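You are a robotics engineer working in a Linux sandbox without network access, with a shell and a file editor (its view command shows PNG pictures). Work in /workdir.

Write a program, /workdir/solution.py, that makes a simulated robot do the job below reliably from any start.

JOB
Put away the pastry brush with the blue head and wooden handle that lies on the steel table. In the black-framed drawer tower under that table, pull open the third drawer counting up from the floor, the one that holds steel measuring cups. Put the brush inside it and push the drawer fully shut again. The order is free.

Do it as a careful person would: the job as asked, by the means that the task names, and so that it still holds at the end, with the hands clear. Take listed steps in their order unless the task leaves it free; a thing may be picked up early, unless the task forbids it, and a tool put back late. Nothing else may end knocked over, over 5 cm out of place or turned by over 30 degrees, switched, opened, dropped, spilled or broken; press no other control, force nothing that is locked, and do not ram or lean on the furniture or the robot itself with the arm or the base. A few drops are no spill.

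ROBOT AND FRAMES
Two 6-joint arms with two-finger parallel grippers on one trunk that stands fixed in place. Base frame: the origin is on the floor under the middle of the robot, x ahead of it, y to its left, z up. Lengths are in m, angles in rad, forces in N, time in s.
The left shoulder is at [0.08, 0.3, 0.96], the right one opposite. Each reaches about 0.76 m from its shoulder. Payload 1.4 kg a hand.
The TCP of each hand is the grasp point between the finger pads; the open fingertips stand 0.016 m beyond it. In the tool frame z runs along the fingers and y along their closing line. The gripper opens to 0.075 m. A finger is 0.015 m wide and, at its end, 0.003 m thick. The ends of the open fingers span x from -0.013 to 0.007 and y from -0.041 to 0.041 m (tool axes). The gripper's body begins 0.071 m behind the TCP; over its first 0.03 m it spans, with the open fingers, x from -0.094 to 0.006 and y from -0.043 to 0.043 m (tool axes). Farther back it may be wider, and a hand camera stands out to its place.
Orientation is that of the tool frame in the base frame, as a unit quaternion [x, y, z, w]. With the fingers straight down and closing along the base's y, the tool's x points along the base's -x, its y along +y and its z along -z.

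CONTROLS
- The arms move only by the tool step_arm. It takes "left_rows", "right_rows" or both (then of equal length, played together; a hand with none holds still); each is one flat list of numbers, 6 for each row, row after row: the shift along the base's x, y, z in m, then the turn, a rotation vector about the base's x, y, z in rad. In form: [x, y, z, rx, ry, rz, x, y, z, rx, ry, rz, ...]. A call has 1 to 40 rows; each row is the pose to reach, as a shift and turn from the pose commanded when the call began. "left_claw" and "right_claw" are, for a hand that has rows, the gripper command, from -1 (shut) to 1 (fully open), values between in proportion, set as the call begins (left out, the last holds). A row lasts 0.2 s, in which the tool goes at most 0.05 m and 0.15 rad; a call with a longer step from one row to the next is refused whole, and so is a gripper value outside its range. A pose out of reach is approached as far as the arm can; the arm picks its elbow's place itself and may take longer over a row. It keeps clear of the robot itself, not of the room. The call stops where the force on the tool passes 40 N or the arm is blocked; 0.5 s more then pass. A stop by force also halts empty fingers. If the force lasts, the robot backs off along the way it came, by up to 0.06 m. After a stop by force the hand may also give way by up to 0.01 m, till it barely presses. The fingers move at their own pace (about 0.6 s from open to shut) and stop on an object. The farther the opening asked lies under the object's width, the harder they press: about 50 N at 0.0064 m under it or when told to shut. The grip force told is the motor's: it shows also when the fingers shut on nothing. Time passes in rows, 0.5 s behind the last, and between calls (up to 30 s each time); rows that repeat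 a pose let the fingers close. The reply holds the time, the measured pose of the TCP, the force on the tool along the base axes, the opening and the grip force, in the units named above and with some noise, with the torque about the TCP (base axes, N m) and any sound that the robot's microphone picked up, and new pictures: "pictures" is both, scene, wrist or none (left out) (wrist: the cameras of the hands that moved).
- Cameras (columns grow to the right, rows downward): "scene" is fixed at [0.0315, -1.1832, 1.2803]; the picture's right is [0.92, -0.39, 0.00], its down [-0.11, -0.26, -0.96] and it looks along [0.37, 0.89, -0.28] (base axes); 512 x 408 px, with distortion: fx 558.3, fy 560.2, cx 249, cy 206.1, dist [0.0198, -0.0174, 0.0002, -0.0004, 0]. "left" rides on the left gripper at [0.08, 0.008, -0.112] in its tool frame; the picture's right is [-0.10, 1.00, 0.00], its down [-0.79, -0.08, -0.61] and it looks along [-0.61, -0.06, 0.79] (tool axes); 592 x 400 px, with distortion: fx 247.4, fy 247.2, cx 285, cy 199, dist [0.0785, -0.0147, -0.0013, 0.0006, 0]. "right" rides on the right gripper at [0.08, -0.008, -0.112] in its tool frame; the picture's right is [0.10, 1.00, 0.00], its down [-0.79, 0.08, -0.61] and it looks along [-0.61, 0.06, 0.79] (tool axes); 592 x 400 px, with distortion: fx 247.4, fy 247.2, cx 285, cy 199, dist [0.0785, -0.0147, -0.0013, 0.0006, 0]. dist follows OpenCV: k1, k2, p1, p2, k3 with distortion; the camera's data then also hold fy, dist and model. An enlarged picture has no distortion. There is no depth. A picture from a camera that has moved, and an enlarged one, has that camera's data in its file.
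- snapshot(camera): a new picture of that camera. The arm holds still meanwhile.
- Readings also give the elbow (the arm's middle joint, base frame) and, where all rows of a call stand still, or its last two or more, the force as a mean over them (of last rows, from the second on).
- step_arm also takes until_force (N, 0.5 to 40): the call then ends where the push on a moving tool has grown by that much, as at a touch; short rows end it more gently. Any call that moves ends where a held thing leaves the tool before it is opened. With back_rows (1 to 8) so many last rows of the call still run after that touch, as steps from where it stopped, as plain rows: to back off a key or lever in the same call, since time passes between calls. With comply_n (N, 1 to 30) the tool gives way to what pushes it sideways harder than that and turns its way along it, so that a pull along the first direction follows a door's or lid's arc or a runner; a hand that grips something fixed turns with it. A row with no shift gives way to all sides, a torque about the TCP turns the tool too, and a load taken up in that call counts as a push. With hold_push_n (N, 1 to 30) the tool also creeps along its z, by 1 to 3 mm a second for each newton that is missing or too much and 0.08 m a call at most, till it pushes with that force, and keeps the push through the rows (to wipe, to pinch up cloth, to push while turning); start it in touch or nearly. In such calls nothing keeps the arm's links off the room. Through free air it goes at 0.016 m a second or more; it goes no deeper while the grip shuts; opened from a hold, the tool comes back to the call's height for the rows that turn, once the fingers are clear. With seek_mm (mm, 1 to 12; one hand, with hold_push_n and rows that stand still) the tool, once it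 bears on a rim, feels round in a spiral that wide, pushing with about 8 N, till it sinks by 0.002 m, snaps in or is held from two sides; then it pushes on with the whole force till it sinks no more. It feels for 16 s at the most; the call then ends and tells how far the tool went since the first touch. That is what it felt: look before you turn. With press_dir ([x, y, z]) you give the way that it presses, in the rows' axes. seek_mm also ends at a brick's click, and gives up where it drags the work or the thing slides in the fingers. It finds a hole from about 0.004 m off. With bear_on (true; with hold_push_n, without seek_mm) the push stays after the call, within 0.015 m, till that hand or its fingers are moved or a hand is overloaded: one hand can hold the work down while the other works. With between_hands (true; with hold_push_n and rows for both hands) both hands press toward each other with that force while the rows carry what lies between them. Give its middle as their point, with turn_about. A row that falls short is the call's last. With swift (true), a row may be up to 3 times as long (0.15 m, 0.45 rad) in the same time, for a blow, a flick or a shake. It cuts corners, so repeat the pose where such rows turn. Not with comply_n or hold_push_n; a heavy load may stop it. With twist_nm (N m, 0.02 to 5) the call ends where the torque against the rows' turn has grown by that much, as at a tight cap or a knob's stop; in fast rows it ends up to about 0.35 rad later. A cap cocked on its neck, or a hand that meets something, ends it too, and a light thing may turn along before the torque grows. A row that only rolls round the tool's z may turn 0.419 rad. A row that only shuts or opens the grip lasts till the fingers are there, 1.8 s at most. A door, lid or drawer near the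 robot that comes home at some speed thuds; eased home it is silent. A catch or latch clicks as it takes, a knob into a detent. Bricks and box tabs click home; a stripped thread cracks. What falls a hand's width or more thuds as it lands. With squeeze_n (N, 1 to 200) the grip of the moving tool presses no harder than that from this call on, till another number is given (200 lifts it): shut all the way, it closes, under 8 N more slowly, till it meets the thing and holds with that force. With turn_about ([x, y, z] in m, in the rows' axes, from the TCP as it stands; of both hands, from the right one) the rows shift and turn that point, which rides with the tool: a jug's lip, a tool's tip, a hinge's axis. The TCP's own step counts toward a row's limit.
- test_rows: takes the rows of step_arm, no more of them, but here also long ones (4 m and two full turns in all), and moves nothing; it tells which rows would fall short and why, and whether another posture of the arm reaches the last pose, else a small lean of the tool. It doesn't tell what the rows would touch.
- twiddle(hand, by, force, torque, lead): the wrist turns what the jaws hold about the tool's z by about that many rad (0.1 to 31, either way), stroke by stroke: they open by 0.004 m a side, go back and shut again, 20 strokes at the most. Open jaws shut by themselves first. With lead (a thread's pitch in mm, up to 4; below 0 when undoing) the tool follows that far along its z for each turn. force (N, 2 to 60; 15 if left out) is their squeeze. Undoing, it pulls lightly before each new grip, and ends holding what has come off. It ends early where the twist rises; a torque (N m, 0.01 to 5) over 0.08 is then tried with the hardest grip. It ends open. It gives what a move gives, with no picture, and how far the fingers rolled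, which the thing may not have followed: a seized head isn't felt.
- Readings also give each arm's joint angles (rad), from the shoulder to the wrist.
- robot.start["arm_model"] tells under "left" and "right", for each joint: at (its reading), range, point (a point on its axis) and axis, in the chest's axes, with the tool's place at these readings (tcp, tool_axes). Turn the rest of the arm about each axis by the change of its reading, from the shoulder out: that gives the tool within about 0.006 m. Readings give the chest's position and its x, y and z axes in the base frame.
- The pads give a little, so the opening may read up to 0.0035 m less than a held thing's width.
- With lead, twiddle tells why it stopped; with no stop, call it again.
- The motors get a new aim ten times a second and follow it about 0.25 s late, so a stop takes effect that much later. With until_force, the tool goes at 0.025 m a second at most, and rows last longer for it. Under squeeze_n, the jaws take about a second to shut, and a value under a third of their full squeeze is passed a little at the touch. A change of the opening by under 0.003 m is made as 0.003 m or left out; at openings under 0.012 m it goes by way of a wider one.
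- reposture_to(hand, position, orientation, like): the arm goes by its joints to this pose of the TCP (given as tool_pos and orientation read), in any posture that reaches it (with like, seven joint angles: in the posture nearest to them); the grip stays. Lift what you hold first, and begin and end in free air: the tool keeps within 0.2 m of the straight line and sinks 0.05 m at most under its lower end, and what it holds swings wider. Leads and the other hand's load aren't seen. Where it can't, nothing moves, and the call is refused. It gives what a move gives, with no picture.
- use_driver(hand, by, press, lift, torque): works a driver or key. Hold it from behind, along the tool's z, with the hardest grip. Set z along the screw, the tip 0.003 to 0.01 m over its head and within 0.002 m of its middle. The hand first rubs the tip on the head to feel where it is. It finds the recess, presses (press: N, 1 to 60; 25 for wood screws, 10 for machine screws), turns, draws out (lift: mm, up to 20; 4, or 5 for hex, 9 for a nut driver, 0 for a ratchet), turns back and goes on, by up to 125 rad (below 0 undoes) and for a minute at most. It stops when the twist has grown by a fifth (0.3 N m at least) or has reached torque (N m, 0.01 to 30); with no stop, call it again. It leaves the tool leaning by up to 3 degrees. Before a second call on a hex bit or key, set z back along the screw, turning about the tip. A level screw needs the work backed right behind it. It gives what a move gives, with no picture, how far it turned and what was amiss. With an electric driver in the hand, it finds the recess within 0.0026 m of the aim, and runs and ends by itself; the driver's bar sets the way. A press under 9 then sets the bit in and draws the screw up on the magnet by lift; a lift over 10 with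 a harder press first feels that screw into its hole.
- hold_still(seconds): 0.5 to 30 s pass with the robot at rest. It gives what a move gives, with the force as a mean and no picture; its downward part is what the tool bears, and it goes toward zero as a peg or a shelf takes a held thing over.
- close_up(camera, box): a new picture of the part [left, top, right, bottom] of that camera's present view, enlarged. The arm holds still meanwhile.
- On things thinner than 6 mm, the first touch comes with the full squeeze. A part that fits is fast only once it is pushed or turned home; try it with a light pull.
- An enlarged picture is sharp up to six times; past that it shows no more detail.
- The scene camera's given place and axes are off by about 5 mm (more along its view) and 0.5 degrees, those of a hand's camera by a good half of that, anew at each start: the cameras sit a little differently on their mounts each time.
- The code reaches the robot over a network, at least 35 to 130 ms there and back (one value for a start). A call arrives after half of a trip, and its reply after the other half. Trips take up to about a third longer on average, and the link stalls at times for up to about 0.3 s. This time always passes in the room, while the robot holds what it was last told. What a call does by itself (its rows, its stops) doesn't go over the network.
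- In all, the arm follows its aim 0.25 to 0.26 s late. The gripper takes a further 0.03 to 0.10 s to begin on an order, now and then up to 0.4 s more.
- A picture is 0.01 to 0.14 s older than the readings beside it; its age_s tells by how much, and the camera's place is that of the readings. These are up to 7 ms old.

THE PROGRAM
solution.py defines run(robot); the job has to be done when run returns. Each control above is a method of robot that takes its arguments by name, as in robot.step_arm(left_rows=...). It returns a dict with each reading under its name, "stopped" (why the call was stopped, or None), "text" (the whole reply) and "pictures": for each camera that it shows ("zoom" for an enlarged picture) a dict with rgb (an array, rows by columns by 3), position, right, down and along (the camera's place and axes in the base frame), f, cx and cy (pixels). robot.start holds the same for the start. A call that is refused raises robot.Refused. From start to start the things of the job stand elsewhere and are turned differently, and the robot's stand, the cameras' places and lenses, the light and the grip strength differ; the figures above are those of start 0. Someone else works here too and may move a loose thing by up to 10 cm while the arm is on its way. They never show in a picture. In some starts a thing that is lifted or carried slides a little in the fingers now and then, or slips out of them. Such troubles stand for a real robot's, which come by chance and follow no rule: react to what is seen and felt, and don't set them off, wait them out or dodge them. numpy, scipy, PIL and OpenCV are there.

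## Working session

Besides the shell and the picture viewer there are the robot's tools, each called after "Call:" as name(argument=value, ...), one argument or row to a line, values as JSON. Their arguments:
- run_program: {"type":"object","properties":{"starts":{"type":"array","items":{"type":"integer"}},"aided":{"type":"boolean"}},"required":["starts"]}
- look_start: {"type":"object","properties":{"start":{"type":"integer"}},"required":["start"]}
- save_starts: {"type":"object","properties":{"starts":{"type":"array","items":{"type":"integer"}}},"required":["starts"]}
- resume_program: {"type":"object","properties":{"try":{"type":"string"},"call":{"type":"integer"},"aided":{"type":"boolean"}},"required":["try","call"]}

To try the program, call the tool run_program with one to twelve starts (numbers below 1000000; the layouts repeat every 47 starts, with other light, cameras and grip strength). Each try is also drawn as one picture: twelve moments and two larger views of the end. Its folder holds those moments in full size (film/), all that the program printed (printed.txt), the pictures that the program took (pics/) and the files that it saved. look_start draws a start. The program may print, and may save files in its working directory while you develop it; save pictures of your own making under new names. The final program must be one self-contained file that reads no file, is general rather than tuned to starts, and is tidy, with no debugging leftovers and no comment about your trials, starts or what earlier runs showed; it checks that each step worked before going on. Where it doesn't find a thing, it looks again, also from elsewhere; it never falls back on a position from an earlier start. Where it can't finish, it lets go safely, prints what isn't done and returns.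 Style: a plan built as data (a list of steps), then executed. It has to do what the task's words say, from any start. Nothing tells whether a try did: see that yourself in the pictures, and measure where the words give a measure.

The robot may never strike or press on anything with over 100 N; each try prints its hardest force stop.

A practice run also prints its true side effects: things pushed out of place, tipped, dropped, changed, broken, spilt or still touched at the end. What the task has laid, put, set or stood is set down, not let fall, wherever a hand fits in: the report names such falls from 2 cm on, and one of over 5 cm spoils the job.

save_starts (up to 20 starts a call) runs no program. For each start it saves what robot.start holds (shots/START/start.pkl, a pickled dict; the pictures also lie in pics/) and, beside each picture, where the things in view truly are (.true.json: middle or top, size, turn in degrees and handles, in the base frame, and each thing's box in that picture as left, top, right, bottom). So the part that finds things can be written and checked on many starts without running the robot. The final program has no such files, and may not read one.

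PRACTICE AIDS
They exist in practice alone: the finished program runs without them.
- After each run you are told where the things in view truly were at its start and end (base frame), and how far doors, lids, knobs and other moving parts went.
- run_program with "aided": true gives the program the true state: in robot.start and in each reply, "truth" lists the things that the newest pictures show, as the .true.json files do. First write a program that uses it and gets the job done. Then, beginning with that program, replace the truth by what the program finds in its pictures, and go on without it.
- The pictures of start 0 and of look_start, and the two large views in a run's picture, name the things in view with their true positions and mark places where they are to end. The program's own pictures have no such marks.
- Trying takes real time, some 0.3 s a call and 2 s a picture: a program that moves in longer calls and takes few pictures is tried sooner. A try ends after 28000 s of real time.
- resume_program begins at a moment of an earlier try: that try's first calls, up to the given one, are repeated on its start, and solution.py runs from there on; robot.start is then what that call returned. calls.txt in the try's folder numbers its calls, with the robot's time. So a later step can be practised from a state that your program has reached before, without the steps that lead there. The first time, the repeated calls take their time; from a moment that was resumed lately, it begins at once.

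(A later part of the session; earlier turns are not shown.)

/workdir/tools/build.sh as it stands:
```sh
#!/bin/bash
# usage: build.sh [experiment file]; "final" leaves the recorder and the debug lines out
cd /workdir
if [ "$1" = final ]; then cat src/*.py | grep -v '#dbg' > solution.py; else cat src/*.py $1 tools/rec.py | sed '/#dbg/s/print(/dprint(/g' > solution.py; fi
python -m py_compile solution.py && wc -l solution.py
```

```bash
cd /workdir; cat src/j_fetch.py src/k_place.py src/l_plan.py; cat exp10.py
```

```text
# ---------------------------------------------------------------- getting hold of the brush

TABLE_AREA = np.array([[TABLE_FRONT - 0.05, TABLE_RIGHT - 0.1], [0.45, 0.3]])
TIP_RISE = 0.002          # the fingertips meet the table this far above the fitted brush's underside
LOOK_RISE = 0.085


def sight_brush(arm):
    """Look for the brush on the table from where the hand is. Gives whether it was seen."""
    pose = search_brush(arm.look(), arm.tool(), TABLE_TOP, TABLE_AREA, arm.rig.brush)
    note(arm, 'brush', pose)  #dbg
    if pose is not None:
        arm.rig.brush = pose
    return pose is not None


def find_brush(rig):
    """Look over the table from one place after another till the brush is seen."""
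    x, y = grid(np.linspace(-0.12, 0.24, 8), np.linspace(-0.31, 0.04, 8))
    points = np.c_[x, y, 0 * x + TABLE_TOP]
    for arm in rig.nearest_first(points):
        for _ in arm.survey(points, [0.35, 0.42, 0.5], 4, lambda p, eye: unit(eye - p)[:, 2] < 0.35, 0.6):
            if sight_brush(arm):
                return
    raise Trouble("the brush is not to be seen on the table")


def leave_brush(arm):
    """Let go, rise and look where the brush lies now."""
    if arm.grip is not None:
        arm.grip = None
        arm.set_jaws(arm.opening + 0.02)
    low = arm.tool()
    arm.slide_to(arm.raised(low, 0.025), 0.008)
    arm.slide_to(arm.raised(low, LOOK_RISE), 0.015)
    if not sight_brush(arm):
        find_brush(arm.rig)


def hover(arm, grip, opening):
    """Bring the fingers close over their place at the brush. Gives whether the brush still lies as planned."""
    rig, planned = arm.rig, arm.rig.brush
    rig.call_on(arm)
    arm.set_jaws(opening)
    arm.travel(arm.posture(arm.raised(planned @ grip, LOOK_RISE)))
    if not sight_brush(arm):
        find_brush(rig)
        return False
    change = planned.step_to(rig.brush)
    reachable = reach_gap(arm, (rig.brush @ grip).shifted([TIP_RISE * EZ]))[0] > 0
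    if np.linalg.norm(change[:2]) > 0.03 or abs(change[5]) > 0.2 or not reachable:
        return False
    arm.settle(arm.raised(rig.brush @ grip, 0.032))
    pose, count, share = fit_brush(arm.look(), arm.tool(), rig.brush, [0.006, 0.006, 0.004, 0.012, 0.012, 0.05])
    note(arm, 'close', pose, count=count, share=share)  #dbg
    print('  close', count, round(share, 2), brush_match(arm.view, arm.tool(), rig.brush), rig.brush.step_to(pose) * np.repeat([1000, 57.3], 3))  #dbg
    if count > 14 and share > 0.5:
        rig.brush = pose
    elif brush_match(arm.view, arm.tool(), rig.brush) < 0.05:
        leave_brush(arm)
        return False
    return True


def touch_down(arm, tool):
    """Lower the fingertips till they just rest. Gives how far above the table they came to lie."""
    tool = tool.shifted(TIP_RISE * EZ)
    arm.settle(arm.raised(tool, 0.016))
    arm.slide_to(tool.shifted(-0.004 * EZ))
    print('  touch', arm.tool().step_to(tool) * np.repeat([1000, 57.3], 3), arm.force, 'elbow', arm.q[2])  #dbg
    return arm.tool().p[2] - tool.p[2]


def close_on(arm, brush, pinches, k):
    """Shut the fingers on the brush. Gives whether they hold it; if not, they open again."""
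    arm.set_jaws(0)
    print('  closed', arm.opening, pinches.width[k])  #dbg
    if not 0.6 * pinches.width[k] < arm.opening < pinches.opening[k] - 0.008:
        arm.set_jaws(pinches.opening[k])
        return False
    middle = Pose(pinches.station[k] * EX)
    squared = middle @ Pose(np.zeros(3), euler("Z", -pinches.skew[k])) @ middle.inverse()
    arm.grip = squared @ brush.inverse() @ arm.tool()
    return True


def pinch(arm, pinches, k):
    """Pinch the brush where it lies on the table. Gives whether the fingers hold it."""
    rig, grip = arm.rig, pinches.tools[k]
    print(f' pinch {arm.hand} station {pinches.station[k]} pitch/skew/tilt', np.degrees([pinches.pitch[k], pinches.skew[k], pinches.tilt[k]]))  #dbg
    if not hover(arm, grip, pinches.opening[k]):
        return False
    if touch_down(arm, rig.brush @ grip) < 0.007 and close_on(arm, rig.brush, pinches, k):
        rig.taken_at, rig.lifted_to = arm.tool(), arm.raised(arm.tool(), 0.06)
        return True
    leave_brush(arm)
    return False


def carrying_merit(arm, brushes):
    """For each pose of the brush and each carrying grip, how well it can be both taken and laid down."""
    room = arm.rig.room[arm.hand]
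    good = np.flatnonzero(room >= max(r.max() for r in arm.rig.room.values()) - 0.005)
    merits = np.full((len(brushes.p), len(room)), -1.0)
    if len(good):
        gaps = reach_gap(arm, brushes[:, None] @ CARRYING.tools[good])
        merits[:, good] = np.where(gaps > 0.008, room[good] + 0.3 * np.minimum(gaps, 0.03) + 0.02, gaps - 0.008)
    return merits


def shift_brush(arm, head_first):
    """Move the pinched brush low over the table to its edge, where a carrying grip can take it."""
    rig, start = arm.rig, arm.tool()
    x, y, heading = grid([TABLE_FRONT - 0.012, TABLE_FRONT + 0.015], np.arange(-0.26, 0.07, 0.03),
                         np.radians(np.arange(-50, 61, 10)))
    near_ends = flat_pose(x, y, rig.brush.p[2], heading)
    goals = near_ends @ Pose(0.09 * EX, euler("Z", np.pi * head_first))
    tools = goals @ arm.grip
    tools = tools.shifted(np.outer(start.p[2] - tools.p[:, 2], EZ))
    merits = np.max([carrying_merit(a, goals).max(1) + 0.003 * (a is arm) for a in rig.arms], 0)
    merits -= 0.02 * np.linalg.norm(tools.p - start.p, axis=1)
    merits[goals.p[:, 0] < TABLE_FRONT + 0.045] = -np.inf
    least = min(0.01, arm.body_gap(arm.q, rig.obstacles()) - 0.004)
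    for k in np.argsort(-merits)[:np.isfinite(merits).sum()]:
        way = pose_line(start, tools[k])
        if (reach_gap(arm, way).min() > least
                and box_distance(carried(way[3:], arm.hand_balls()), room_boxes()).min() > 0.012):
            print('  shift to', goals[k].p, np.degrees(goals[k].yaw), merits[k])  #dbg
            arm.glide(arm.raised(start, 0.01))
            arm.glide(arm.raised(tools[k], 0.01), 0.012)
            arm.glide(tools[k])
            break
    leave_brush(arm)


def plan_shift(rig):
    """The best pinch for moving the brush on the table: its merit, the arm and its number."""
    gaps = np.array([reach_gap(arm, rig.brush @ SHIFTING.tools) for arm in rig.arms])
    merits = (1 + 10 * np.minimum(gaps, 0.02) - 0.8 * np.abs(SHIFTING.skew) - 1.5 * np.abs(SHIFTING.tilt)
              - 12 * np.maximum(np.abs(SHIFTING.station) - 0.08, 0))
    merits[gaps < 0.004] = -np.inf
    i, k = np.unravel_index(np.argmax(merits), merits.shape)
    return merits[i, k], rig.arms[i], k


def plan_rake(arm):
    """How best to draw the brush nearer with shut fingers: hooked behind it or, where that is too far, on top of it.

    Gives the merit, the arm, the tool's pose in the brush's frame and the pull.
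    """
    brush = arm.rig.brush
    on_top, station, swerve, pitch, roll = grid(
        [0, 1], [-0.078, -0.06, -0.03, 0, 0.03, 0.06, 0.078], np.radians(range(-30, 31, 10)),
        np.radians(np.r_[20:32:2, 32:60:3]), np.radians(range(-90, 91, 15)))
    met = brush.place(np.outer(station, EX))
    away = met - arm.base()
    heading = np.arctan2(away[:, 1], away[:, 0]) + swerve
    way = np.c_[np.cos(heading), np.sin(heading), 0 * heading]
    across = np.abs(np.sin(heading - brush.yaw))
    beyond = (brush_half_width(station) + 0.012 - 0.006 * across) / np.maximum(across, 0.3) + 0.004
    tips = met + np.where(on_top[:, None], 0.008 * EZ, beyond[:, None] * way)
    tools = tips_at(tips, euler("ZYZ", heading, np.pi / 2 + pitch, roll), 0)
    slope = pitch - 0.31 * np.abs(np.sin(roll))
    follows = 1 / (1 + (across * station / 0.07) ** 2)   # how far the brush's middle comes along
    margins = [(met[:, 0] - 0.025 - TABLE_FRONT, way[:, 0]), (brush.p[0] - 0.05 - TABLE_FRONT, way[:, 0] * follows),
               (met[:, 1] - 0.04 - TABLE_RIGHT, way[:, 1]), (brush.p[1] - 0.04 - TABLE_RIGHT, way[:, 1] * follows),
               (0.06 - met[:, 1], -way[:, 1])]
    pull = np.minimum(np.min([margin / np.maximum(speed, 0.05) for margin, speed in margins], 0), 0.09)
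    gaps = reach_gap(arm, tools)
    merit = (np.where(on_top, -0.1, np.minimum(slope, 0.5) * across) + 1.2 * np.abs(station) + 2 * pull
             + np.interp(gaps, [0.003, 0.008, 0.02], [-0.06, 0.02, 0.06]) + 0.7 - np.linalg.norm(away, axis=1))
    merit[(gaps < 0.003) | (pull < 0.03) | (on_top == 0) & ((across < 0.5) | (slope < 0.17))] = -np.inf
    best = np.argmax(merit)
    print(f' rake? {arm.hand} merit {merit[best]:.2f} top {on_top[best]} station {station[best]} pull {pull[best]:.3f} gap {gaps[best]:.3f} across {across[best]:.2f} swerve/pitch/roll', np.degrees([swerve[best], pitch[best], roll[best]]))  #dbg
    return merit[best], arm, brush.inverse() @ tools[best], -pull[best] * way[best]


def rake_brush(arm, grip, pull):
    if hover(arm, grip, 0.002):
        tool = arm.rig.brush @ grip
        height = touch_down(arm, tool)
        tool = tool.shifted((TIP_RISE + max(height - 0.008, -0.002)) * EZ)
        arm.play(arm.posture(pose_line(tool, tool.shifted(pull)))[1:], 0.008)
        print('  raked', arm.tool().step_to(tool.shifted(pull)) * 1000, arm.force)  #dbg
        leave_brush(arm)


def bring_nearer(rig, failures):
    """Shift or rake the brush toward the table's edge. Gives whether that could be begun as planned."""
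    shift_merit, arm, k = plan_shift(rig)
    rake_merit, *rake = max(map(plan_rake, rig.arms), key=lambda plan: plan[0])
    print(' shift merit', shift_merit)  #dbg
    if max(shift_merit, rake_merit) == -np.inf:
        raise Trouble("the brush lies out of reach")
    if rake_merit > shift_merit - 0.15 * failures:
        rake_brush(*rake)
    elif pinch(arm, SHIFTING, k):
        shift_brush(arm, SHIFTING.station[k] > 0)
    else:
        return False
    return True


def put_back(rig):
    """If a hand still holds the brush, lay it down where it was taken."""
    for arm in rig.arms:
        if arm.grip is not None:
            if abs(arm.tool().p[2] - rig.taken_at.p[2]) > 0.02:
                arm.travel(arm.posture(rig.lifted_to))
                arm.slide_to(rig.taken_at)
            arm.grip = None
            arm.set_jaws(arm.opening + RELEASE_GAP)
            arm.slide_to(arm.tool().shifted(rig.lifted_to.p - rig.taken_at.p), 0.008)


def take_from_table(rig):
    """Take the brush with a grip that can lay it down in the drawer, bringing it nearer first where needed."""
    find_brush(rig)
    failures = 0
    for _ in range(14):
        print('brush', rig.brush.p, np.degrees(rig.brush.yaw), truthb(rig))  #dbg
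        merits = np.array([carrying_merit(arm, rig.brush[None])[0] for arm in rig.arms])
        i, k = np.unravel_index(np.argmax(merits), merits.shape)
        try:
            if merits[i, k] <= 0:
                failures = 0 if bring_nearer(rig, failures) else failures + 1
            elif pinch(rig.arms[i], CARRYING, k):
                rig.arms[i].glide(rig.lifted_to, 0.008)
                return
        except Slip as slip:
            print("The brush slipped out of the fingers; looking for it again.")
            slip.arm.set_jaws(0.04)
            leave_brush(slip.arm)
    raise Trouble("the fingers got no good hold of the brush")


def plan_retake(rig):
    """The best pinch for the brush as it lies in the drawer: the arm, its number and the way up from there."""
    tools = rig.inside @ RETAKING.tools
    ups = EZ - 0.15 * unit(tools.R[..., 2] * [1, 1, 0])
    awkward = 0.004 * np.abs(RETAKING.pitch - 0.9) + 0.008 * np.abs(RETAKING.tilt)
    plans = []
    for arm in rig.arms:
        gaps = np.zeros(len(ups))
        for opening in set(RETAKING.opening):
            same = RETAKING.opening == opening
            gaps[same] = descent_gaps(arm, tools[same], ups[same], np.vstack([finger_balls(opening), PALM]))
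        for k in np.argsort(awkward - np.minimum(gaps, 0.01))[:16]:
            if gaps[k] > 0:
                room = best_placing(arm, RETAKING.tools[k], RETAKING.width[k], 6)[0]
                plans.append((min(gaps[k], room) - 0.5 * awkward[k], arm, k, ups[k]))
    merit, *plan = max(plans, key=lambda plan: plan[0], default=[-1])
    print(' retake', merit, len(plans), plan and (plan[0].hand, RETAKING.station[plan[1]], np.degrees([RETAKING.pitch[plan[1]], RETAKING.tilt[plan[1]]])))  #dbg
    if merit < -0.002:
        raise Trouble("there is no room for the fingers where it has fallen")
    return plan


def take_from_drawer(rig):
    """Take the brush up again from where it has fallen in the drawer."""
    arm, k, up = plan_retake(rig)
    grip = RETAKING.tools[k]
    rig.call_on(arm)
    arm.set_jaws(RETAKING.opening[k])
    arm.travel(arm.posture((rig.inside @ grip).shifted(DESCENT[-1] * up)))
    brush = (sight_tower(arm, cups=rig.cups) or ORIGIN) @ rig.inside
    try:
        for height in (0.08, 0.04):
            arm.settle((brush @ grip).shifted(height * up))
            pose, count, share = fit_brush(arm.look(), arm.tool(), brush, [0.004] * 3 + [0.02] * 3)
            note(arm, 'again', pose, count=count, share=share); print('  again', count, round(share, 2), brush.step_to(pose) * np.repeat([1000, 57.3], 3), pose.p, truthb(rig))  #dbg
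            if count > 14 and share > 0.5:
                brush = pose
        arm.glide((brush @ grip).shifted(-0.002 * up))
        print('  at', arm.tool().step_to(brush @ grip) * np.repeat([1000, 57.3], 3), arm.force, truthb(rig))  #dbg
        if not close_on(arm, brush, RETAKING, k):
            raise Trouble("the fingers missed it")
        rig.inside, rig.blocked = None, False
    finally:
        rig.taken_at, rig.lifted_to = arm.tool(), arm.tool().shifted(DESCENT[-1] * up)
        arm.slide_to(rig.lifted_to, 0.008)


def pick_up_brush(rig):
    if rig.inside is None:
        take_from_table(rig)
    else:
        take_from_drawer(rig)


# ---------------------------------------------------------------- laying it in the drawer

def inspect_drawer(rig):
    """See that the drawer is open and holds the cups, and work out how much room each grip has beside them."""
    for view, tool in look_into_drawer(rig):
        if rig.slide < OPEN_ENOUGH:
            raise Trouble(f"the drawer is only {rig.slide:.2f} m out")
        cups = find_cups(view, tool, rig.slide)
        if len(cups) < 2:
            continue
        rig.cups = np.vstack(cups)
        print('cups', (rig.cups + [rig.slide, 0, 0])[::7].ravel())  #dbg
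        rig.spots = drawer_spots(rig)
        if len(rig.spots):
            for arm in rig.arms:
                rig.room[arm.hand] = np.array([best_placing(arm, CARRYING.tools[k], width, 6)[0]
                                               for k, width in enumerate(CARRYING.width)])
            print({h: np.round(r * 1000).astype(int).tolist() for h, r in rig.room.items()})  #dbg
            return
    raise Trouble("no measuring cups with room beside them are to be seen")


def brush_slid(arm):
    """See in the last picture how the brush sits between the fingers. Gives whether that has clearly changed.

    Each pivot and sag would lay the wooden handle over another stretch of the gap between the fingers.
    """
    view = arm.view
    gap = view.project(np.linspace([0.09, 0, 0.06], [-0.12, 0, 0.03], 300), ORIGIN)
    wood = np.cumsum(np.clip(10 * view.sample(view.tint, gap) - 1.5, -1, 1) * np.gradient(gap[:, 1]))
    pivot, sag = grid(np.radians(np.arange(-30, 31)), np.arange(-4, 13) / 1000)
    grips = Pose(arm.grip.p + np.outer(sag, EZ), euler("Y", pivot) @ arm.grip.R)
    rows = view.project(grips.inverse().place(HANDLE_CORNERS), ORIGIN)[..., 1]
    change = 20 * np.abs(pivot) + 400 * np.abs(sag)
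    scores = np.interp(rows.max(1), gap[:, 1], wood) - np.interp(rows.min(1), gap[:, 1], wood) - change
    best = np.argmax(scores)
    slid = scores[best] > max(scores[np.argmin(change)], 0) + 9
    print('  grip', slid, round(scores[best]), round(scores[np.argmin(change)]), np.degrees(pivot[best]), sag[best], arm.opening, truthb(arm.rig))  #dbg
    if slid:
        arm.grip = grips[best]
    note(arm, 'held', arm.tool() @ arm.grip.inverse())  #dbg
    return slid


def lay_brush(rig):
    arm = next(arm for arm in rig.arms if arm.grip is not None)
    for _ in range(4):
        room, tool, up = best_placing(arm, arm.grip, arm.opening, 24)
        print('place', round(room, 4), (tool @ arm.grip.inverse()).p + [rig.slide, 0, 0], Rotation.from_matrix((tool @ arm.grip.inverse()).R).as_euler('ZYX', True), up)  #dbg
        if room < 0:
            raise Trouble("there is no room for the hand as it holds the brush")
        arm.travel(arm.posture(tool.shifted(DESCENT[-1] * up)))
        tower = sight_tower(arm, cups=rig.cups)
        if not brush_slid(arm) and tower is not None:
            break
    tool = tool if tower is None else tower @ tool
    arm.settle(tool.shifted(DESCENT[-1] * up))
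    try:
        arm.glide(tool.shifted(0.07 * up), 0.008)
        arm.settle(tool.shifted(0.06 * up))
        arm.glide(tool.shifted(-0.002 * up))
        print('  down', arm.tool().step_to(tool) * np.repeat([1000, 57.3], 3), arm.force, arm.opening)  #dbg
        arm.look(); note(arm, 'down', arm.tool() @ arm.grip.inverse(), plan=(tool.p, tool.R)); print('   ', truthb(rig))  #dbg
        if arm.tool().p[2] > tool.p[2] + 0.015:
            raise Trouble("the hand came to rest above the drawer's floor")
        arm.grip, rig.set_down = None, True
        arm.set_jaws(arm.opening + RELEASE_GAP)
    finally:
        arm.slide_to(tool.shifted((DESCENT[-1] + 0.01) * up), 0.012)


def find_in_drawer(rig):
    """The brush's pose in the open drawer, or None. Only one that was set down may be taken to lie flat."""
    sights = []
    for view, tool in look_into_drawer(rig):
        area = np.array([[-rig.slide, -FRONT_HALF], [0.05, FRONT_HALF]])
        flat = search_brush(view, tool, DRAWER_FLOOR, area) if rig.set_down else None
        if flat is not None:
            return flat
        sights.append((view, tool))
    return locate_brush(sights, rig.slide, rig.chance) if len(sights) > 1 else None


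def check_brush(rig):
    """See that the brush lies in the drawer as it was set down, below the rim."""
    rig.inside = find_in_drawer(rig)
    print('  inside', rig.inside and (rig.inside.p, np.degrees(rig.inside.yaw)), truthb(rig))  #dbg
    rig.blocked = rig.inside is not None and carried(rig.inside, brush_balls())[:, 2].max() > DRAWER_RIM - 0.01
    rig.set_down &= rig.inside is not None and not rig.blocked
    if not rig.set_down:
        raise Trouble("it is not to be seen there" if rig.inside is None else "it lies there as it fell")


# ---------------------------------------------------------------- the job

def clear_hands(rig):
    rig.call_on(None)


# A step that fails leads back to after_trouble, till it has had its tries. Those with_brush end once it is set down.
Step = namedtuple("Step", "name action tries after_trouble with_brush", defaults=[False])

PLAN = [
    Step("find the drawer tower", find_tower, 3, find_tower),
    Step("pull the third drawer open", open_drawer, 4, find_tower),
    Step("find room beside the measuring cups", inspect_drawer, 3, open_drawer),
    Step("pick up the brush", pick_up_brush, 4, check_brush, with_brush=True),
    Step("lay the brush in the drawer", lay_brush, 6, check_brush, with_brush=True),
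    Step("confirm that the brush is laid in the drawer", check_brush, 8, inspect_drawer),
    Step("push the drawer shut", shut_drawer, 3, open_drawer),
    Step("take the hands away", clear_hands, 3, clear_hands),
]


def attempt(rig, name, action):
    """Carry out one step. Gives whether it worked."""
    print('==', name, len(rig.robot.log))  #dbg
    try:
        action(rig)
    except (Trouble, rig.robot.Refused) as trouble:
        print(f"Could not {name}: {trouble}.")
        return False
    return True


def give_up(rig):
    """Leave things safe, and tell what is not done."""
    attempt(rig, "put the brush back", put_back)
    if rig.slide > SHUT_ENOUGH and not rig.blocked:
        attempt(rig, "push the drawer shut", shut_drawer)
    hands_clear = attempt(rig, "take the hands away", clear_hands)
    if not rig.set_down:
        print("Not done: the brush", "is not in the drawer." if rig.inside is None else "lies in the drawer as it fell.")
    if rig.slide > SHUT_ENOUGH:
        print("Not done: the drawer is not shut.")
    if not hands_clear:
        print("Not done: the hands are not clear.")


def run(robot):
    rig, troubles = Rig(robot), Counter()
    actions = [step.action for step in PLAN]
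    at = 0
    while at < len(PLAN):
        step = PLAN[at]
        if (step.with_brush and rig.set_down) or attempt(rig, step.name, step.action):
            at += 1
            continue
        troubles[step] += 1
        if troubles[step] == step.tries:
            return give_up(rig)
        at = actions.index(step.after_trouble)
    print("The brush is in the third drawer, and the drawer is shut.")

# ---- practice hook: drop the brush somewhere along its way, then record views
_lay = lay_brush
def _drop_once(rig):
    if not hasattr(rig, 'dropped'):
        rig.dropped = True
        arm = next(arm for arm in rig.arms if arm.grip is not None)
        room, tool, up = best_placing(arm, arm.grip, arm.opening, 24)
        route = arm.route(arm.posture(tool.shifted(DESCENT[-1] * up)))
        line = np.vstack([joint_line(a, b, 0.02) for a, b in zip([arm.q, *route], route)])
        c = (arm.tool(line) @ arm.grip.inverse()).p
        ok = np.flatnonzero(((c[:, 0] < TABLE_FRONT - 0.005) | (c[:, 2] < 0.85)) & (c[:, 0] > -0.25) & (np.abs(c[:, 1]) < 0.13))
        k = np.random.default_rng(int(abs(arm.q[0]) * 1e6)).choice(ok)
        dprint('route', c[::len(c) // 8].round(2).tolist(), 'drop', c[k])
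        arm.play(list(line[1:k + 1]), LADEN)
        arm.grip = None
        arm.set_jaws(0.06)
        raise Slip(arm)
    _lay(rig)
PLAN = [s._replace(action=_drop_once) if s.action is lay_brush else s for s in PLAN]
```

```bash
cd /workdir; cp -r src old/src_033; tools/build.sh; for s in 188 198 200 205; do echo "#### $s"; sed -n '/^route/,$p' runs/033_start$s/dbg.txt | grep -v '^  sight\|^stroke\|^  feel' | cut -c1-230; done
```

```text
1835 solution.py
#### 188
route [[0.01, -0.25, 0.95], [-0.13, -0.11, 0.97], [-0.3, -0.03, 0.99], [-0.38, -0.01, 0.98], [-0.32, 0.01, 0.91], [-0.27, 0.02, 0.83], [-0.22, 0.02, 0.75], [-0.19, 0.0, 0.68], [-0.13, -0.01, 0.65]] drop [-0.1405 -0.0088  0.6571]
Could not lay the brush in the drawer: the brush slipped out of the fingers.
== confirm that the brush is laid in the drawer 61
  locate 4 13.6 [0.28 0.33 0.36 0.37] [ 0.1322 -0.0092  0.5182] [ 7.5321 -0.9083  0.    ]
  inside (array([-0.1334, -0.0092,  0.5182]), np.float64(7.532075954935961)) ('true', array([-0.1293, -0.0062,  0.524 ]), 7, 0)
Could not confirm that the brush is laid in the drawer: it lies there as it fell.
== find room beside the measuring cups 73
cups [ 0.1025  0.0545  0.038   0.123  -0.078   0.038 ]
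{'left': [9, 12, 12, 11, 10, 12, 12, 10, 7, 7, 6, 5, 7, 8, 6, 8], 'right': [10, 12, 12, 13, 10, 10, 12, 10, 6, 7, 7, 6, 5, 5, 10, 10]}
== pick up the brush 77
 retake 0.0050152956770190705 18 ('right', np.float64(-0.05), array([56.,  0.]))
  again 20 0.3 [ 3.0387 -2.2663 -0.0901 -0.0092 -0.2856 -0.3264] [-0.1379 -0.01    0.5197] ('true', array([-0.1282, -0.0066,  0.524 ]), 7, 0)
  again 10 0.14 [ 0.5301 -0.1622  0.3361 -0.0934  0.045  -0.0792] [-0.1404 -0.0079  0.5201] ('true', array([-0.1282, -0.0066,  0.524 ]), 7, 0)
  at [-0.7774 -0.3775  0.7764 -0.3399  0.0177 -0.1635] [-3.3 -3.3  2.8] ('true', array([-0.1282, -0.0066,  0.524 ]), 7, 0)
  closed 0.016 0.016672727272727273
== lay the brush in the drawer 93
place 0.0121 [ 0.1225 -0.0146  0.523 ] [ 2.2794  3.2375 -0.578 ] [-0.0063 -0.0002  1.    ]
  grip False 102 101 -1.0 0.001 0.016 ('true', array([-0.1279, -0.0155,  0.645 ]), 2, 5)
  down [-4.1274 -2.2241 -0.3973 -0.3565  0.6     0.0149] [-4.2 -3.8  3.7] 0.016
    ('true', array([-0.1229, -0.0115,  0.529 ]), 2, 3)
== confirm that the brush is laid in the drawer 105
  inside (array([-0.1136, -0.0143,  0.5079]), np.float64(1.8582823785714733)) ('true', array([-0.1225, -0.0115,  0.524 ]), 2, 0)
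== push the drawer shut 109
== take the hands away 132
The brush is in the third drawer, and the drawer is shut.
#### 198
route [[0.04, -0.23, 0.94], [-0.06, -0.07, 0.99], [-0.2, 0.02, 1.0], [-0.26, 0.01, 0.89], [-0.26, -0.03, 0.77], [-0.22, -0.02, 0.73], [-0.19, -0.01, 0.7], [-0.16, -0.01, 0.67], [-0.14, -0.01, 0.65]] drop [-0.1721 -0.0098  0.6815]
Could not lay the brush in the drawer: the brush slipped out of the fingers.
== confirm that the brush is laid in the drawer 67
  locate 2 15.6 [0.37 0.4 ] [ 0.0845 -0.017   0.5711] [14.0759 27.6019  0.    ]
  inside (array([-0.1798, -0.017 ,  0.5711]), np.float64(14.0758764247285)) ('true', array([-0.1793, -0.0144,  0.572 ]), 14, 29)
Could not confirm that the brush is laid in the drawer: it lies there as it fell.
== find room beside the measuring cups 79
cups [ 0.103   0.0545  0.038   0.123  -0.073   0.038 ]
{'left': [11, 12, 12, 11, 10, 10, 10, 9, 6, 6, 6, 5, 4, 7, 8, 8], 'right': [11, 12, 11, 10, 9, 8, 9, 9, 5, 4, 5, 6, 5, 7, 7, 6]}
== pick up the brush 83
 retake 0.008813132804869768 32 ('right', np.float64(-0.07), array([44., 16.]))
  again 55 0.77 [ 7.8132  0.8313 -6.9363 -0.2297  1.0227  0.3028] [-0.1779 -0.0117  0.5634] ('true', array([-0.1774, -0.0148,  0.572 ]), 14, 29)
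  again 48 0.81 [ 8.6456  1.7792 -7.2175  0.0904 -1.2532 -0.3999] [-0.1693 -0.01    0.5562] ('true', array([-0.1774, -0.0148,  0.572 ]), 14, 29)
  at [ 0.1089 -1.3222  1.7804  0.1465  0.025  -0.172 ] [-2.9 -1.1  2.6] ('true', array([-0.1774, -0.0148,  0.572 ]), 14, 29)
  closed 0.0161 0.016963636363636365
== lay the brush in the drawer 99
place 0.0103 [ 0.146  -0.0062  0.5311] [ 6.4796  8.4748 -6.868 ] [-0.1447 -0.0429  1.    ]
  grip False 43 39 -1.0 -0.002 0.0161 ('true', array([-0.148 , -0.0145,  0.658 ]), 7, 13)
  down [-1.4564 -0.6679  1.5115 -0.0937  0.231   0.1396] [-3.7 -1.4  3.9] 0.0161
    ('true', array([-0.127 , -0.0036,  0.543 ]), 7, 12)
== confirm that the brush is laid in the drawer 110
  inside (array([-0.1346, -0.0057,  0.5215]), np.float64(7.336134189377609)) ('true', array([-0.1303, -0.0047,  0.524 ]), 7, 0)
== push the drawer shut 114
== take the hands away 136
The brush is in the third drawer, and the drawer is shut.
#### 200
route [[0.02, -0.04, 0.95], [-0.05, 0.03, 1.03], [-0.13, 0.1, 1.05], [-0.23, 0.19, 0.99], [-0.24, 0.16, 0.89], [-0.24, 0.1, 0.81], [-0.23, 0.0, 0.76], [-0.19, -0.04, 0.68], [-0.15, -0.02, 0.65]] drop [-0.1737 -0.0326  0.6712]
Could not lay the brush in the drawer: the brush slipped out of the fingers.
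== confirm that the brush is laid in the drawer 58
  locate 4 62.8 [0.38 0.4  0.43 0.43] [ 0.1084 -0.0317  0.5907] [163.0773 -15.0488   0.    ]
  inside (array([-0.1717, -0.0317,  0.5907]), np.float64(163.07731634827334)) ('true', array([-0.171 , -0.0315,  0.597 ]), 162, 15)
Could not confirm that the brush is laid in the drawer: it lies there as it fell.
== find room beside the measuring cups 69
cups [ 0.1208  0.0544  0.038   0.142  -0.078   0.038 ]
{'left': [10, 13, 14, 14, 11, 13, 13, 13, 11, 13, 13, 11, 11, 13, 13, 13], 'right': [12, 13, 13, 14, 11, 12, 13, 12, 10, 13, 13, 12, 10, 13, 13, 13]}
== pick up the brush 73
 retake 0.013286323908032697 32 ('left', np.float64(0.078), array([56.,  0.]))
  again 69 0.96 [-0.9741  2.1006 -4.3107 -1.1309 -1.0945 -0.7961] [-0.1721 -0.0294  0.5882] ('true', array([-0.1713, -0.0317,  0.597 ]), 162, 15)
  again 71 0.99 [-2.2852  0.9163  1.0348 -0.4793  0.6219  0.2225] [-0.1744 -0.0285  0.5892] ('true', array([-0.1713, -0.0317,  0.597 ]), 162, 15)
  at [-0.8736 -0.5092  2.4408 -0.0407  0.1681  0.061 ] [-1.3  0.5  2.8] ('true', array([-0.1713, -0.0317,  0.597 ]), 162, 15)
  closed 0.0352 0.036
== lay the brush in the drawer 85
place 0.0136 [ 0.1478 -0.0181  0.5265] [-178.1242   -5.0962   -0.3224] [-0.044  -0.0015  1.    ]
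  grip False 34 33 -1.0 0.001 0.0352 ('true', array([-0.136 , -0.0199,  0.651 ]), -178, 6)
  down [ 0.285  -2.0671  1.6504 -0.1134  0.0427 -0.3265] [-2.4  0.4  2.7] 0.0352
    ('true', array([-0.131 , -0.0189,  0.532 ]), -178, 5)
== confirm that the brush is laid in the drawer 95
  inside (array([-0.1306, -0.0169,  0.512 ]), np.float64(-177.92967556147616)) ('true', array([-0.1322, -0.0191,  0.524 ]), -178, 0)
== push the drawer shut 98
== take the hands away 119
The brush is in the third drawer, and the drawer is shut.
#### 205
route [[-0.07, -0.22, 0.96], [-0.15, -0.16, 0.97], [-0.23, -0.12, 0.97], [-0.28, -0.09, 0.94], [-0.3, -0.03, 0.87], [-0.3, 0.0, 0.81], [-0.25, 0.01, 0.76], [-0.2, 0.01, 0.71], [-0.16, -0.01, 0.66]] drop [-0.2014  0.0065  0.7114]
Could not lay the brush in the drawer: the brush slipped out of the fingers.
== confirm that the brush is laid in the drawer 50
  locate 4 34.8 [0.37 0.4  0.43 0.46] [ 0.0615 -0.0365  0.5742] [17.3132 30.9291 -0.    ]
  inside (array([-0.1986, -0.0365,  0.5742]), np.float64(17.313222100891874)) ('true', array([-0.1969, -0.0342,  0.577 ]), 18, 149)
Could not confirm that the brush is laid in the drawer: it lies there as it fell.
== find room beside the measuring cups 62
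cups [ 0.1083  0.0583  0.038   0.1313 -0.0777  0.038 ]
{'left': [11, 13, 13, 14, 11, 12, 13, 12, 9, 11, 11, 10, 8, 11, 11, 13], 'right': [10, 13, 13, 14, 10, 13, 11, 11, 10, 10, 9, 10, 7, 12, 11, 12]}
== pick up the brush 66
 retake 0.010856317562314392 32 ('right', np.float64(-0.05), array([44.,  0.]))
  again 72 1.0 [ 5.2201  1.1264 -8.9077  0.341  -0.1701  0.3623] [-0.1972 -0.032   0.5685] ('true', array([-0.1964, -0.0346,  0.577 ]), 18, 149)
  again 69 0.96 [ 2.5985 -0.6749 -2.0083  0.0629 -0.2793 -0.1873] [-0.1946 -0.0326  0.5665] ('true', array([-0.1964, -0.0346,  0.577 ]), 18, 149)
  at [-1.8989 -0.5178  1.4894  0.0102  0.1803 -0.0964] [-4.3 -2.3  3.2] ('true', array([-0.1964, -0.0346,  0.577 ]), 18, 149)
  closed 0.0156 0.016672727272727273
== lay the brush in the drawer 77
place 0.0111 [ 0.1286 -0.0096  0.5297] [1.1377 7.5802 1.7004] [0.0417 0.002  1.    ]
  grip False 56 55 0.0 -0.001 0.0156 ('true', array([-0.1398, -0.0104,  0.656 ]), 1, 171)
  down [-0.9092 -1.0536  0.3431 -0.1615  0.363  -0.0644] [-1.9 -3.7  4.2] 0.0156
    ('true', array([-0.1458, -0.0104,  0.539 ]), 1, 172)
== confirm that the brush is laid in the drawer 89
  inside (array([-0.1394, -0.0173,  0.5089]), np.float64(-0.2976907338103371)) ('true', array([-0.1469, -0.0104,  0.523 ]), 1, 179)
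== push the drawer shut 93
== take the hands away 112
The brush is in the third drawer, and the drawer is shut.
```

```bash
cd /workdir; for s in 189 196 199 204 206; do echo "#### $s"; sed -n '/^route/,$p' runs/033_start$s/dbg.txt | grep -v '^  sight\|^stroke\|^  feel\|^cups\|^{\|^== \|^  locate\|^Could not conf' | sed 's/^route.* drop/drop/' | cut -c1-200; done; ls runs/033_start188
```

```text
#### 189
drop [-0.2188 -0.0525  0.7399]
Could not lay the brush in the drawer: the brush slipped out of the fingers.
  inside (array([-0.2063, -0.0909,  0.5872]), np.float64(15.568451267757863)) ('true', array([-0.2066, -0.0894,  0.589 ]), 15, 155)
 retake 0.010188090871249366 32 ('left', np.float64(-0.085), array([50.,  0.]))
  again 72 1.0 [ 3.4445 -4.4027 -4.4997 -0.7271  1.5528 -0.6066] [-0.2029 -0.0953  0.5827] ('true', array([-0.2064, -0.0892,  0.589 ]), 15, 155)
  again 72 1.0 [-0.7502 -0.8133 -0.4828  0.0298  0.1503 -0.2648] [-0.2036 -0.0961  0.5822] ('true', array([-0.2064, -0.0892,  0.589 ]), 15, 155)
  at [-2.6323  2.1019 -0.566   0.1885  0.1858 -0.0011] [-3.9  4.2  4. ] ('true', array([-0.2064, -0.0892,  0.589 ]), 15, 155)
  closed 0.0165 0.01718181818181818
place 0.0125 [ 0.1572 -0.0029  0.5285] [4.4525 6.8214 1.7475] [-0.2433 -0.026   1.    ]
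  grip False 54 51 0.0 -0.002 0.0165 ('true', array([-0.1437, -0.0086,  0.652 ]), 5, 172)
  down [-1.7573  0.671   0.5288  0.1312 -0.039   0.1925] [-2.2  2.2  3.3] 0.0165
    ('true', array([-0.1107, -0.0099,  0.537 ]), 4, 173)
  inside (array([-0.1109, -0.0108,  0.5186]), np.float64(3.4774840651430328)) ('true', array([-0.1115, -0.0101,  0.523 ]), 4, 179)
The brush is in the third drawer, and the drawer is shut.
#### 196
drop [-0.2438  0.032   0.7429]
Could not lay the brush in the drawer: the brush slipped out of the fingers.
  inside (array([-0.228 ,  0.0248,  0.597 ]), np.float64(-155.04906422883488)) ('true', array([-0.2302,  0.0231,  0.602 ]), -157, 31)
 retake 0.010470492999838814 32 ('left', np.float64(0.078), array([56., 16.]))
  again 63 0.88 [-0.3489 -4.4829 -4.2368 -0.8254  1.3784 -1.5223] [-0.2306  0.0197  0.5961] ('true', array([-0.2294,  0.0228,  0.602 ]), -157, 31)
  again 64 0.89 [-1.4311 -1.5196  1.3444  0.6325  0.1305 -0.6308] [-0.232   0.0181  0.5974] ('true', array([-0.2294,  0.0228,  0.602 ]), -157, 31)
  at [-2.3057 -0.8167  1.8128 -0.0818  0.2975  0.0157] [-4.   1.6  1.4] ('true', array([-0.2294,  0.0228,  0.602 ]), -157, 31)
  closed 0.0 0.036
Could not pick up the brush: the fingers missed it.
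  inside (array([-0.2185,  0.0241,  0.5971]), np.float64(-169.1730036471196)) ('true', array([-0.223 ,  0.0243,  0.601 ]), -170, 28)
 retake 0.010530769446647208 32 ('right', np.float64(0.078), array([56., 16.]))
  again 59 0.82 [-5.5616 -1.6497 -8.1649  0.0157 -1.6296 -0.371 ] [-0.2263  0.0284  0.5915] ('true', array([-0.2231,  0.0235,  0.601 ]), -170, 28)
  again 58 0.81 [ 2.0654 -0.4851 -1.1031  0.4737 -0.1834 -0.102 ] [-0.2243  0.0279  0.5904] ('true', array([-0.2231,  0.0235,  0.601 ]), -170, 28)
  at [ 0.169  -0.7071  0.8925  0.0418  0.1246 -0.1697] [-4.3 -3.5  2. ] ('true', array([-0.2231,  0.0235,  0.601 ]), -170, 28)
  closed 0.0 0.036
Could not pick up the brush: the fingers missed it.
  inside (array([-0.229 ,  0.054 ,  0.6022]), np.float64(-143.89102935040054)) ('true', array([-0.2286,  0.055 ,  0.605 ]), -143, 25)
 retake 0.010111928139701453 32 ('left', np.float64(0.078), array([50., 16.]))
  again 62 0.86 [ 0.1405 -0.2532 -4.5833  1.1659  0.6538  0.6133] [-0.2293  0.0529  0.5985] ('true', array([-0.2283,  0.0554,  0.605 ]), -143, 25)
  again 64 0.89 [-0.2412  0.4554 -2.0708  0.7781  0.4598 -0.2717] [-0.2295  0.0533  0.5965] ('true', array([-0.2283,  0.0554,  0.605 ]), -143, 25)
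  at [-1.0872  0.0505  1.0428  0.1926  0.3559 -0.0599] [-3.1  3.2  3.1] ('true', array([-0.2283,  0.0554,  0.605 ]), -143, 25)
  closed 0.0 0.036
Could not pick up the brush: the fingers missed it.
  inside (array([-0.205 ,  0.038 ,  0.5958]), np.float64(-175.60049053870702)) ('true', array([-0.2091,  0.0408,  0.59  ]), -175, 32)
 retake 0.010156896241947691 32 ('left', np.float64(0.078), array([56.,  0.]))
  again 51 0.71 [-5.0109  0.6836 -1.6361  1.0338 -1.5682  0.8659] [-0.2119  0.0403  0.5959] ('true', array([-0.2083,  0.0405,  0.59  ]), -175, 32)
  again 39 0.54 [-0.5701  0.1212 -1.0253  0.1917 -0.9186 -0.2287] [-0.2124  0.0404  0.5949] ('true', array([-0.2083,  0.0405,  0.59  ]), -175, 32)
  at [-1.6111  0.0466  1.6239  0.013   0.0299  0.1991] [-1.9  1.7  2.1] ('true', array([-0.2083,  0.0405,  0.59  ]), -175, 32)
  closed 0.0352 0.036
place 0.0101 [ 0.1325 -0.0172  0.5319] [-178.0815   -8.3929   -1.6844] [-0.0869 -0.0079  1.    ]
  grip False -2 -24 13.0 -0.004 0.035 ('true', array([-0.133 , -0.0177,  0.643 ]), -178, 22)
  down [-16.067    9.0564 -12.1611   0.8041   3.4603  -0.4145] [-5.   3.2  7.4] 0.035
    ('true', array([-0.099 , -0.0288,  0.548 ]), -178, 14)
  inside (array([-0.0983, -0.0285,  0.5142]), np.float64(-178.3332431276626)) ('true', array([-0.1029, -0.0288,  0.524 ]), -178, 0)
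The brush is in the third drawer, and the drawer is shut.
#### 199
drop [-0.2416 -0.0342  0.8195]
Could not lay the brush in the drawer: the brush slipped out of the fingers.
  inside (array([-0.2277, -0.0207,  0.6037]), np.float64(150.6620594719356)) ('true', array([-0.2271, -0.0179,  0.603 ]), 149, 154)
 retake 0.010681744208763281 32 ('left', np.float64(0.078), array([56., 16.]))
  again 69 0.96 [  3.1323   1.5385 -13.4583  -2.0651  -0.7506  -0.514 ] [-0.2302 -0.0193  0.5931] ('true', array([-0.227 , -0.0181,  0.603 ]), 149, 154)
  again 69 0.96 [ 1.7198 -1.869  -1.187  -0.6173  0.1481  0.1818] [-0.2285 -0.0212  0.5919] ('true', array([-0.227 , -0.0181,  0.603 ]), 149, 154)
  at [-2.6101  1.7325  1.9767  0.4837  0.1785 -0.0074] [-1.5  1.5  2. ] ('true', array([-0.227 , -0.0181,  0.603 ]), 149, 154)
  closed 0.009 0.036
Could not pick up the brush: the fingers missed it.
  inside (array([-0.1994, -0.0264,  0.5886]), np.float64(143.62720920367718)) ('true', array([-0.1981, -0.024 ,  0.59  ]), 145, 155)
 retake 0.005857552269146358 32 ('left', np.float64(0.078), array([50.,  0.]))
  again 69 0.96 [ 1.6109  0.4129 -7.4694  0.8397  1.155   1.6873] [-0.2032 -0.024   0.584 ] ('true', array([-0.1976, -0.0241,  0.59  ]), 145, 155)
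  again 67 0.93 [ 4.3852 -5.1626 -4.7405 -0.7916  0.3338  0.4609] [-0.1988 -0.0292  0.5793] ('true', array([-0.1976, -0.0241,  0.59  ]), 145, 155)
  at [ 1.7375 -1.9924 -5.4344 -0.3504 -0.9249 -0.1938] [-4.3  3.6  9.9] ('true', array([-0.1976, -0.0241,  0.59  ]), 145, 155)
  closed 0.0353 0.036
place 0.0087 [ 0.1434 -0.0085  0.5296] [-177.3409   -7.018    -0.3773] [ 0.0001 -0.      1.    ]
  grip False 13 10 0.0 -0.004 0.0353 ('true', array([-0.1155, -0.0143,  0.657 ]), -179, 167)
  down [-0.3858  0.7877  0.7023 -0.2695  0.1318  0.0268] [-1.8  3.   3.4] 0.0353
    ('true', array([-0.1126, -0.0194,  0.54  ]), -179, 168)
  inside (array([-0.1087, -0.0222,  0.5079]), np.float64(-178.52310032227507)) ('true', array([-0.1153, -0.0193,  0.523 ]), -179, 179)
The brush is in the third drawer, and the drawer is shut.
#### 204
drop [-0.2039 -0.0357  0.6945]
Could not lay the brush in the drawer: the brush slipped out of the fingers.
  inside (array([-0.1991, -0.033 ,  0.5771]), np.float64(-167.79182234623212)) ('true', array([-0.1929, -0.0369,  0.578 ]), -169, 33)
 retake 0.005403271963747027 32 ('left', np.float64(0.055), array([44., 16.]))
  again 69 0.96 [-4.6362 -5.0212 -9.0364 -0.5539  2.6087 -1.1305] [-0.2038 -0.0381  0.568 ] ('true', array([-0.1923, -0.0369,  0.578 ]), -169, 33)
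  again 68 0.94 [ 4.3759  1.0795 -6.7588  0.4064 -0.4247 -0.615 ] [-0.1994 -0.037   0.5613] ('true', array([-0.1923, -0.0369,  0.578 ]), -169, 33)
  at [ 0.4606 -1.2637 -0.6249 -0.0058 -0.1    -0.1325] [-5.8  4.9  3.6] ('true', array([-0.1923, -0.0369,  0.578 ]), -169, 33)
  closed 0.0355 0.036
place 0.0079 [ 0.1246 -0.0023  0.5312] [-169.6085   -7.9271    1.2483] [-0.0139 -0.0068  1.    ]
  grip False 26 22 -2.0 0.0 0.0355 ('true', array([-0.1388, -0.0031,  0.659 ]), -170, 10)
  down [-2.1231  0.9764  2.2276  0.3419  0.4022 -0.0039] [-4.7  3.7  2.5] 0.0355
    ('true', array([-0.1328, -0.0091,  0.541 ]), -170, 9)
  inside (array([-0.1307, -0.0103,  0.5059]), np.float64(-168.90184464832544)) ('true', array([-0.1338, -0.0091,  0.524 ]), -170, 0)
The brush is in the third drawer, and the drawer is shut.
#### 206
drop [-0.1985 -0.0119  0.7304]
Could not lay the brush in the drawer: the brush slipped out of the fingers.
  inside (array([-0.1963, -0.0179,  0.5733]), np.float64(-163.25692906928245)) ('true', array([-0.1972, -0.0164,  0.577 ]), -165, 33)
 retake 0.005316845019968853 30 ('right', np.float64(0.055), array([38., 16.]))
  again 58 0.81 [-1.7982  2.9256 -3.3408  0.588   0.8124 -0.5933] [-0.2016 -0.0146  0.5734] ('true', array([-0.1964, -0.0164,  0.577 ]), -164, 33)
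  again 57 0.79 [-0.3261  1.5739 -0.7345  0.9544  0.4866 -0.7972] [-0.2019 -0.013   0.5727] ('true', array([-0.1964, -0.0164,  0.577 ]), -164, 33)
  at [-2.2375 -3.1846  0.2385 -0.4642  0.2995  0.0877] [-2.7 -1.4  2.9] ('true', array([-0.1964, -0.0164,  0.577 ]), -164, 33)
  closed 0.0 0.036
Could not pick up the brush: the fingers missed it.
  inside (array([-0.1979,  0.0031,  0.5741]), np.float64(-167.3682820826084)) ('true', array([-0.1974,  0.0042,  0.578 ]), -168, 33)
 retake 0.006721076248086781 26 ('left', np.float64(0.055), array([38., 16.]))
  again 60 0.83 [ 2.0672  0.7412 -5.2091  0.5054 -0.0626 -0.964 ] [-0.1998  0.0034  0.5694] ('true', array([-0.1968,  0.0041,  0.578 ]), -169, 33)
  again 59 0.82 [ 0.7127  1.224  -1.622   0.4344 -0.0514 -0.5897] [-0.1991  0.0046  0.5678] ('true', array([-0.1968,  0.0041,  0.578 ]), -169, 33)
  at [-1.9608 -0.866   0.6075  0.2457 -0.0783 -0.0114] [-2.9  1.4  2.9] ('true', array([-0.1968,  0.0041,  0.578 ]), -169, 33)
  closed 0.0 0.036
Could not pick up the brush: the fingers missed it.
  inside (array([-0.1986,  0.0156,  0.5729]), np.float64(-176.2204893113894)) ('true', array([-0.1967,  0.0159,  0.578 ]), -175, 33)
 retake 0.009354551339449547 28 ('right', np.float64(0.055), array([44.,  0.]))
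  again 60 0.83 [-2.7816 -2.8602 -3.937   1.5454 -0.3036  0.9778] [-0.2014  0.0186  0.5729] ('true', array([-0.1969,  0.0153,  0.578 ]), -175, 33)
  again 60 0.83 [ 0.4447  0.1946 -0.0809  0.2958 -0.2454 -0.4882] [-0.201   0.0188  0.5728] ('true', array([-0.1969,  0.0153,  0.578 ]), -175, 33)
  at [-3.8535 -3.7281 -0.9531 -0.8217  0.6559  0.2921] [-3.1 -3.3  2.4] ('true', array([-0.1969,  0.0153,  0.578 ]), -175, 33)
  closed 0.0347 0.036
place 0.0114 [ 0.1335 -0.013   0.5298] [-179.6979   -7.1156   -0.7127] [0.0348 0.0012 1.    ]
  grip False 20 18 -1.0 0.0 0.0347 ('true', array([-0.1285, -0.0163,  0.653 ]), 180, 7)
  down [ 0.1814 -1.3472  1.4525 -0.0306  0.0986 -0.0937] [ 0.  -0.8  1.5] 0.0347
    ('true', array([-0.1285, -0.0123,  0.537 ]), 179, 7)
  inside (array([-0.1324, -0.0136,  0.5155]), np.float64(179.6780124110508)) ('true', array([-0.1307, -0.0122,  0.524 ]), 180, 0)
The brush is in the third drawer, and the drawer is shut.
calls.txt
dbg.txt
film
film.png
log.pkl
notes.pkl
pics
printed.txt
solution.py
```

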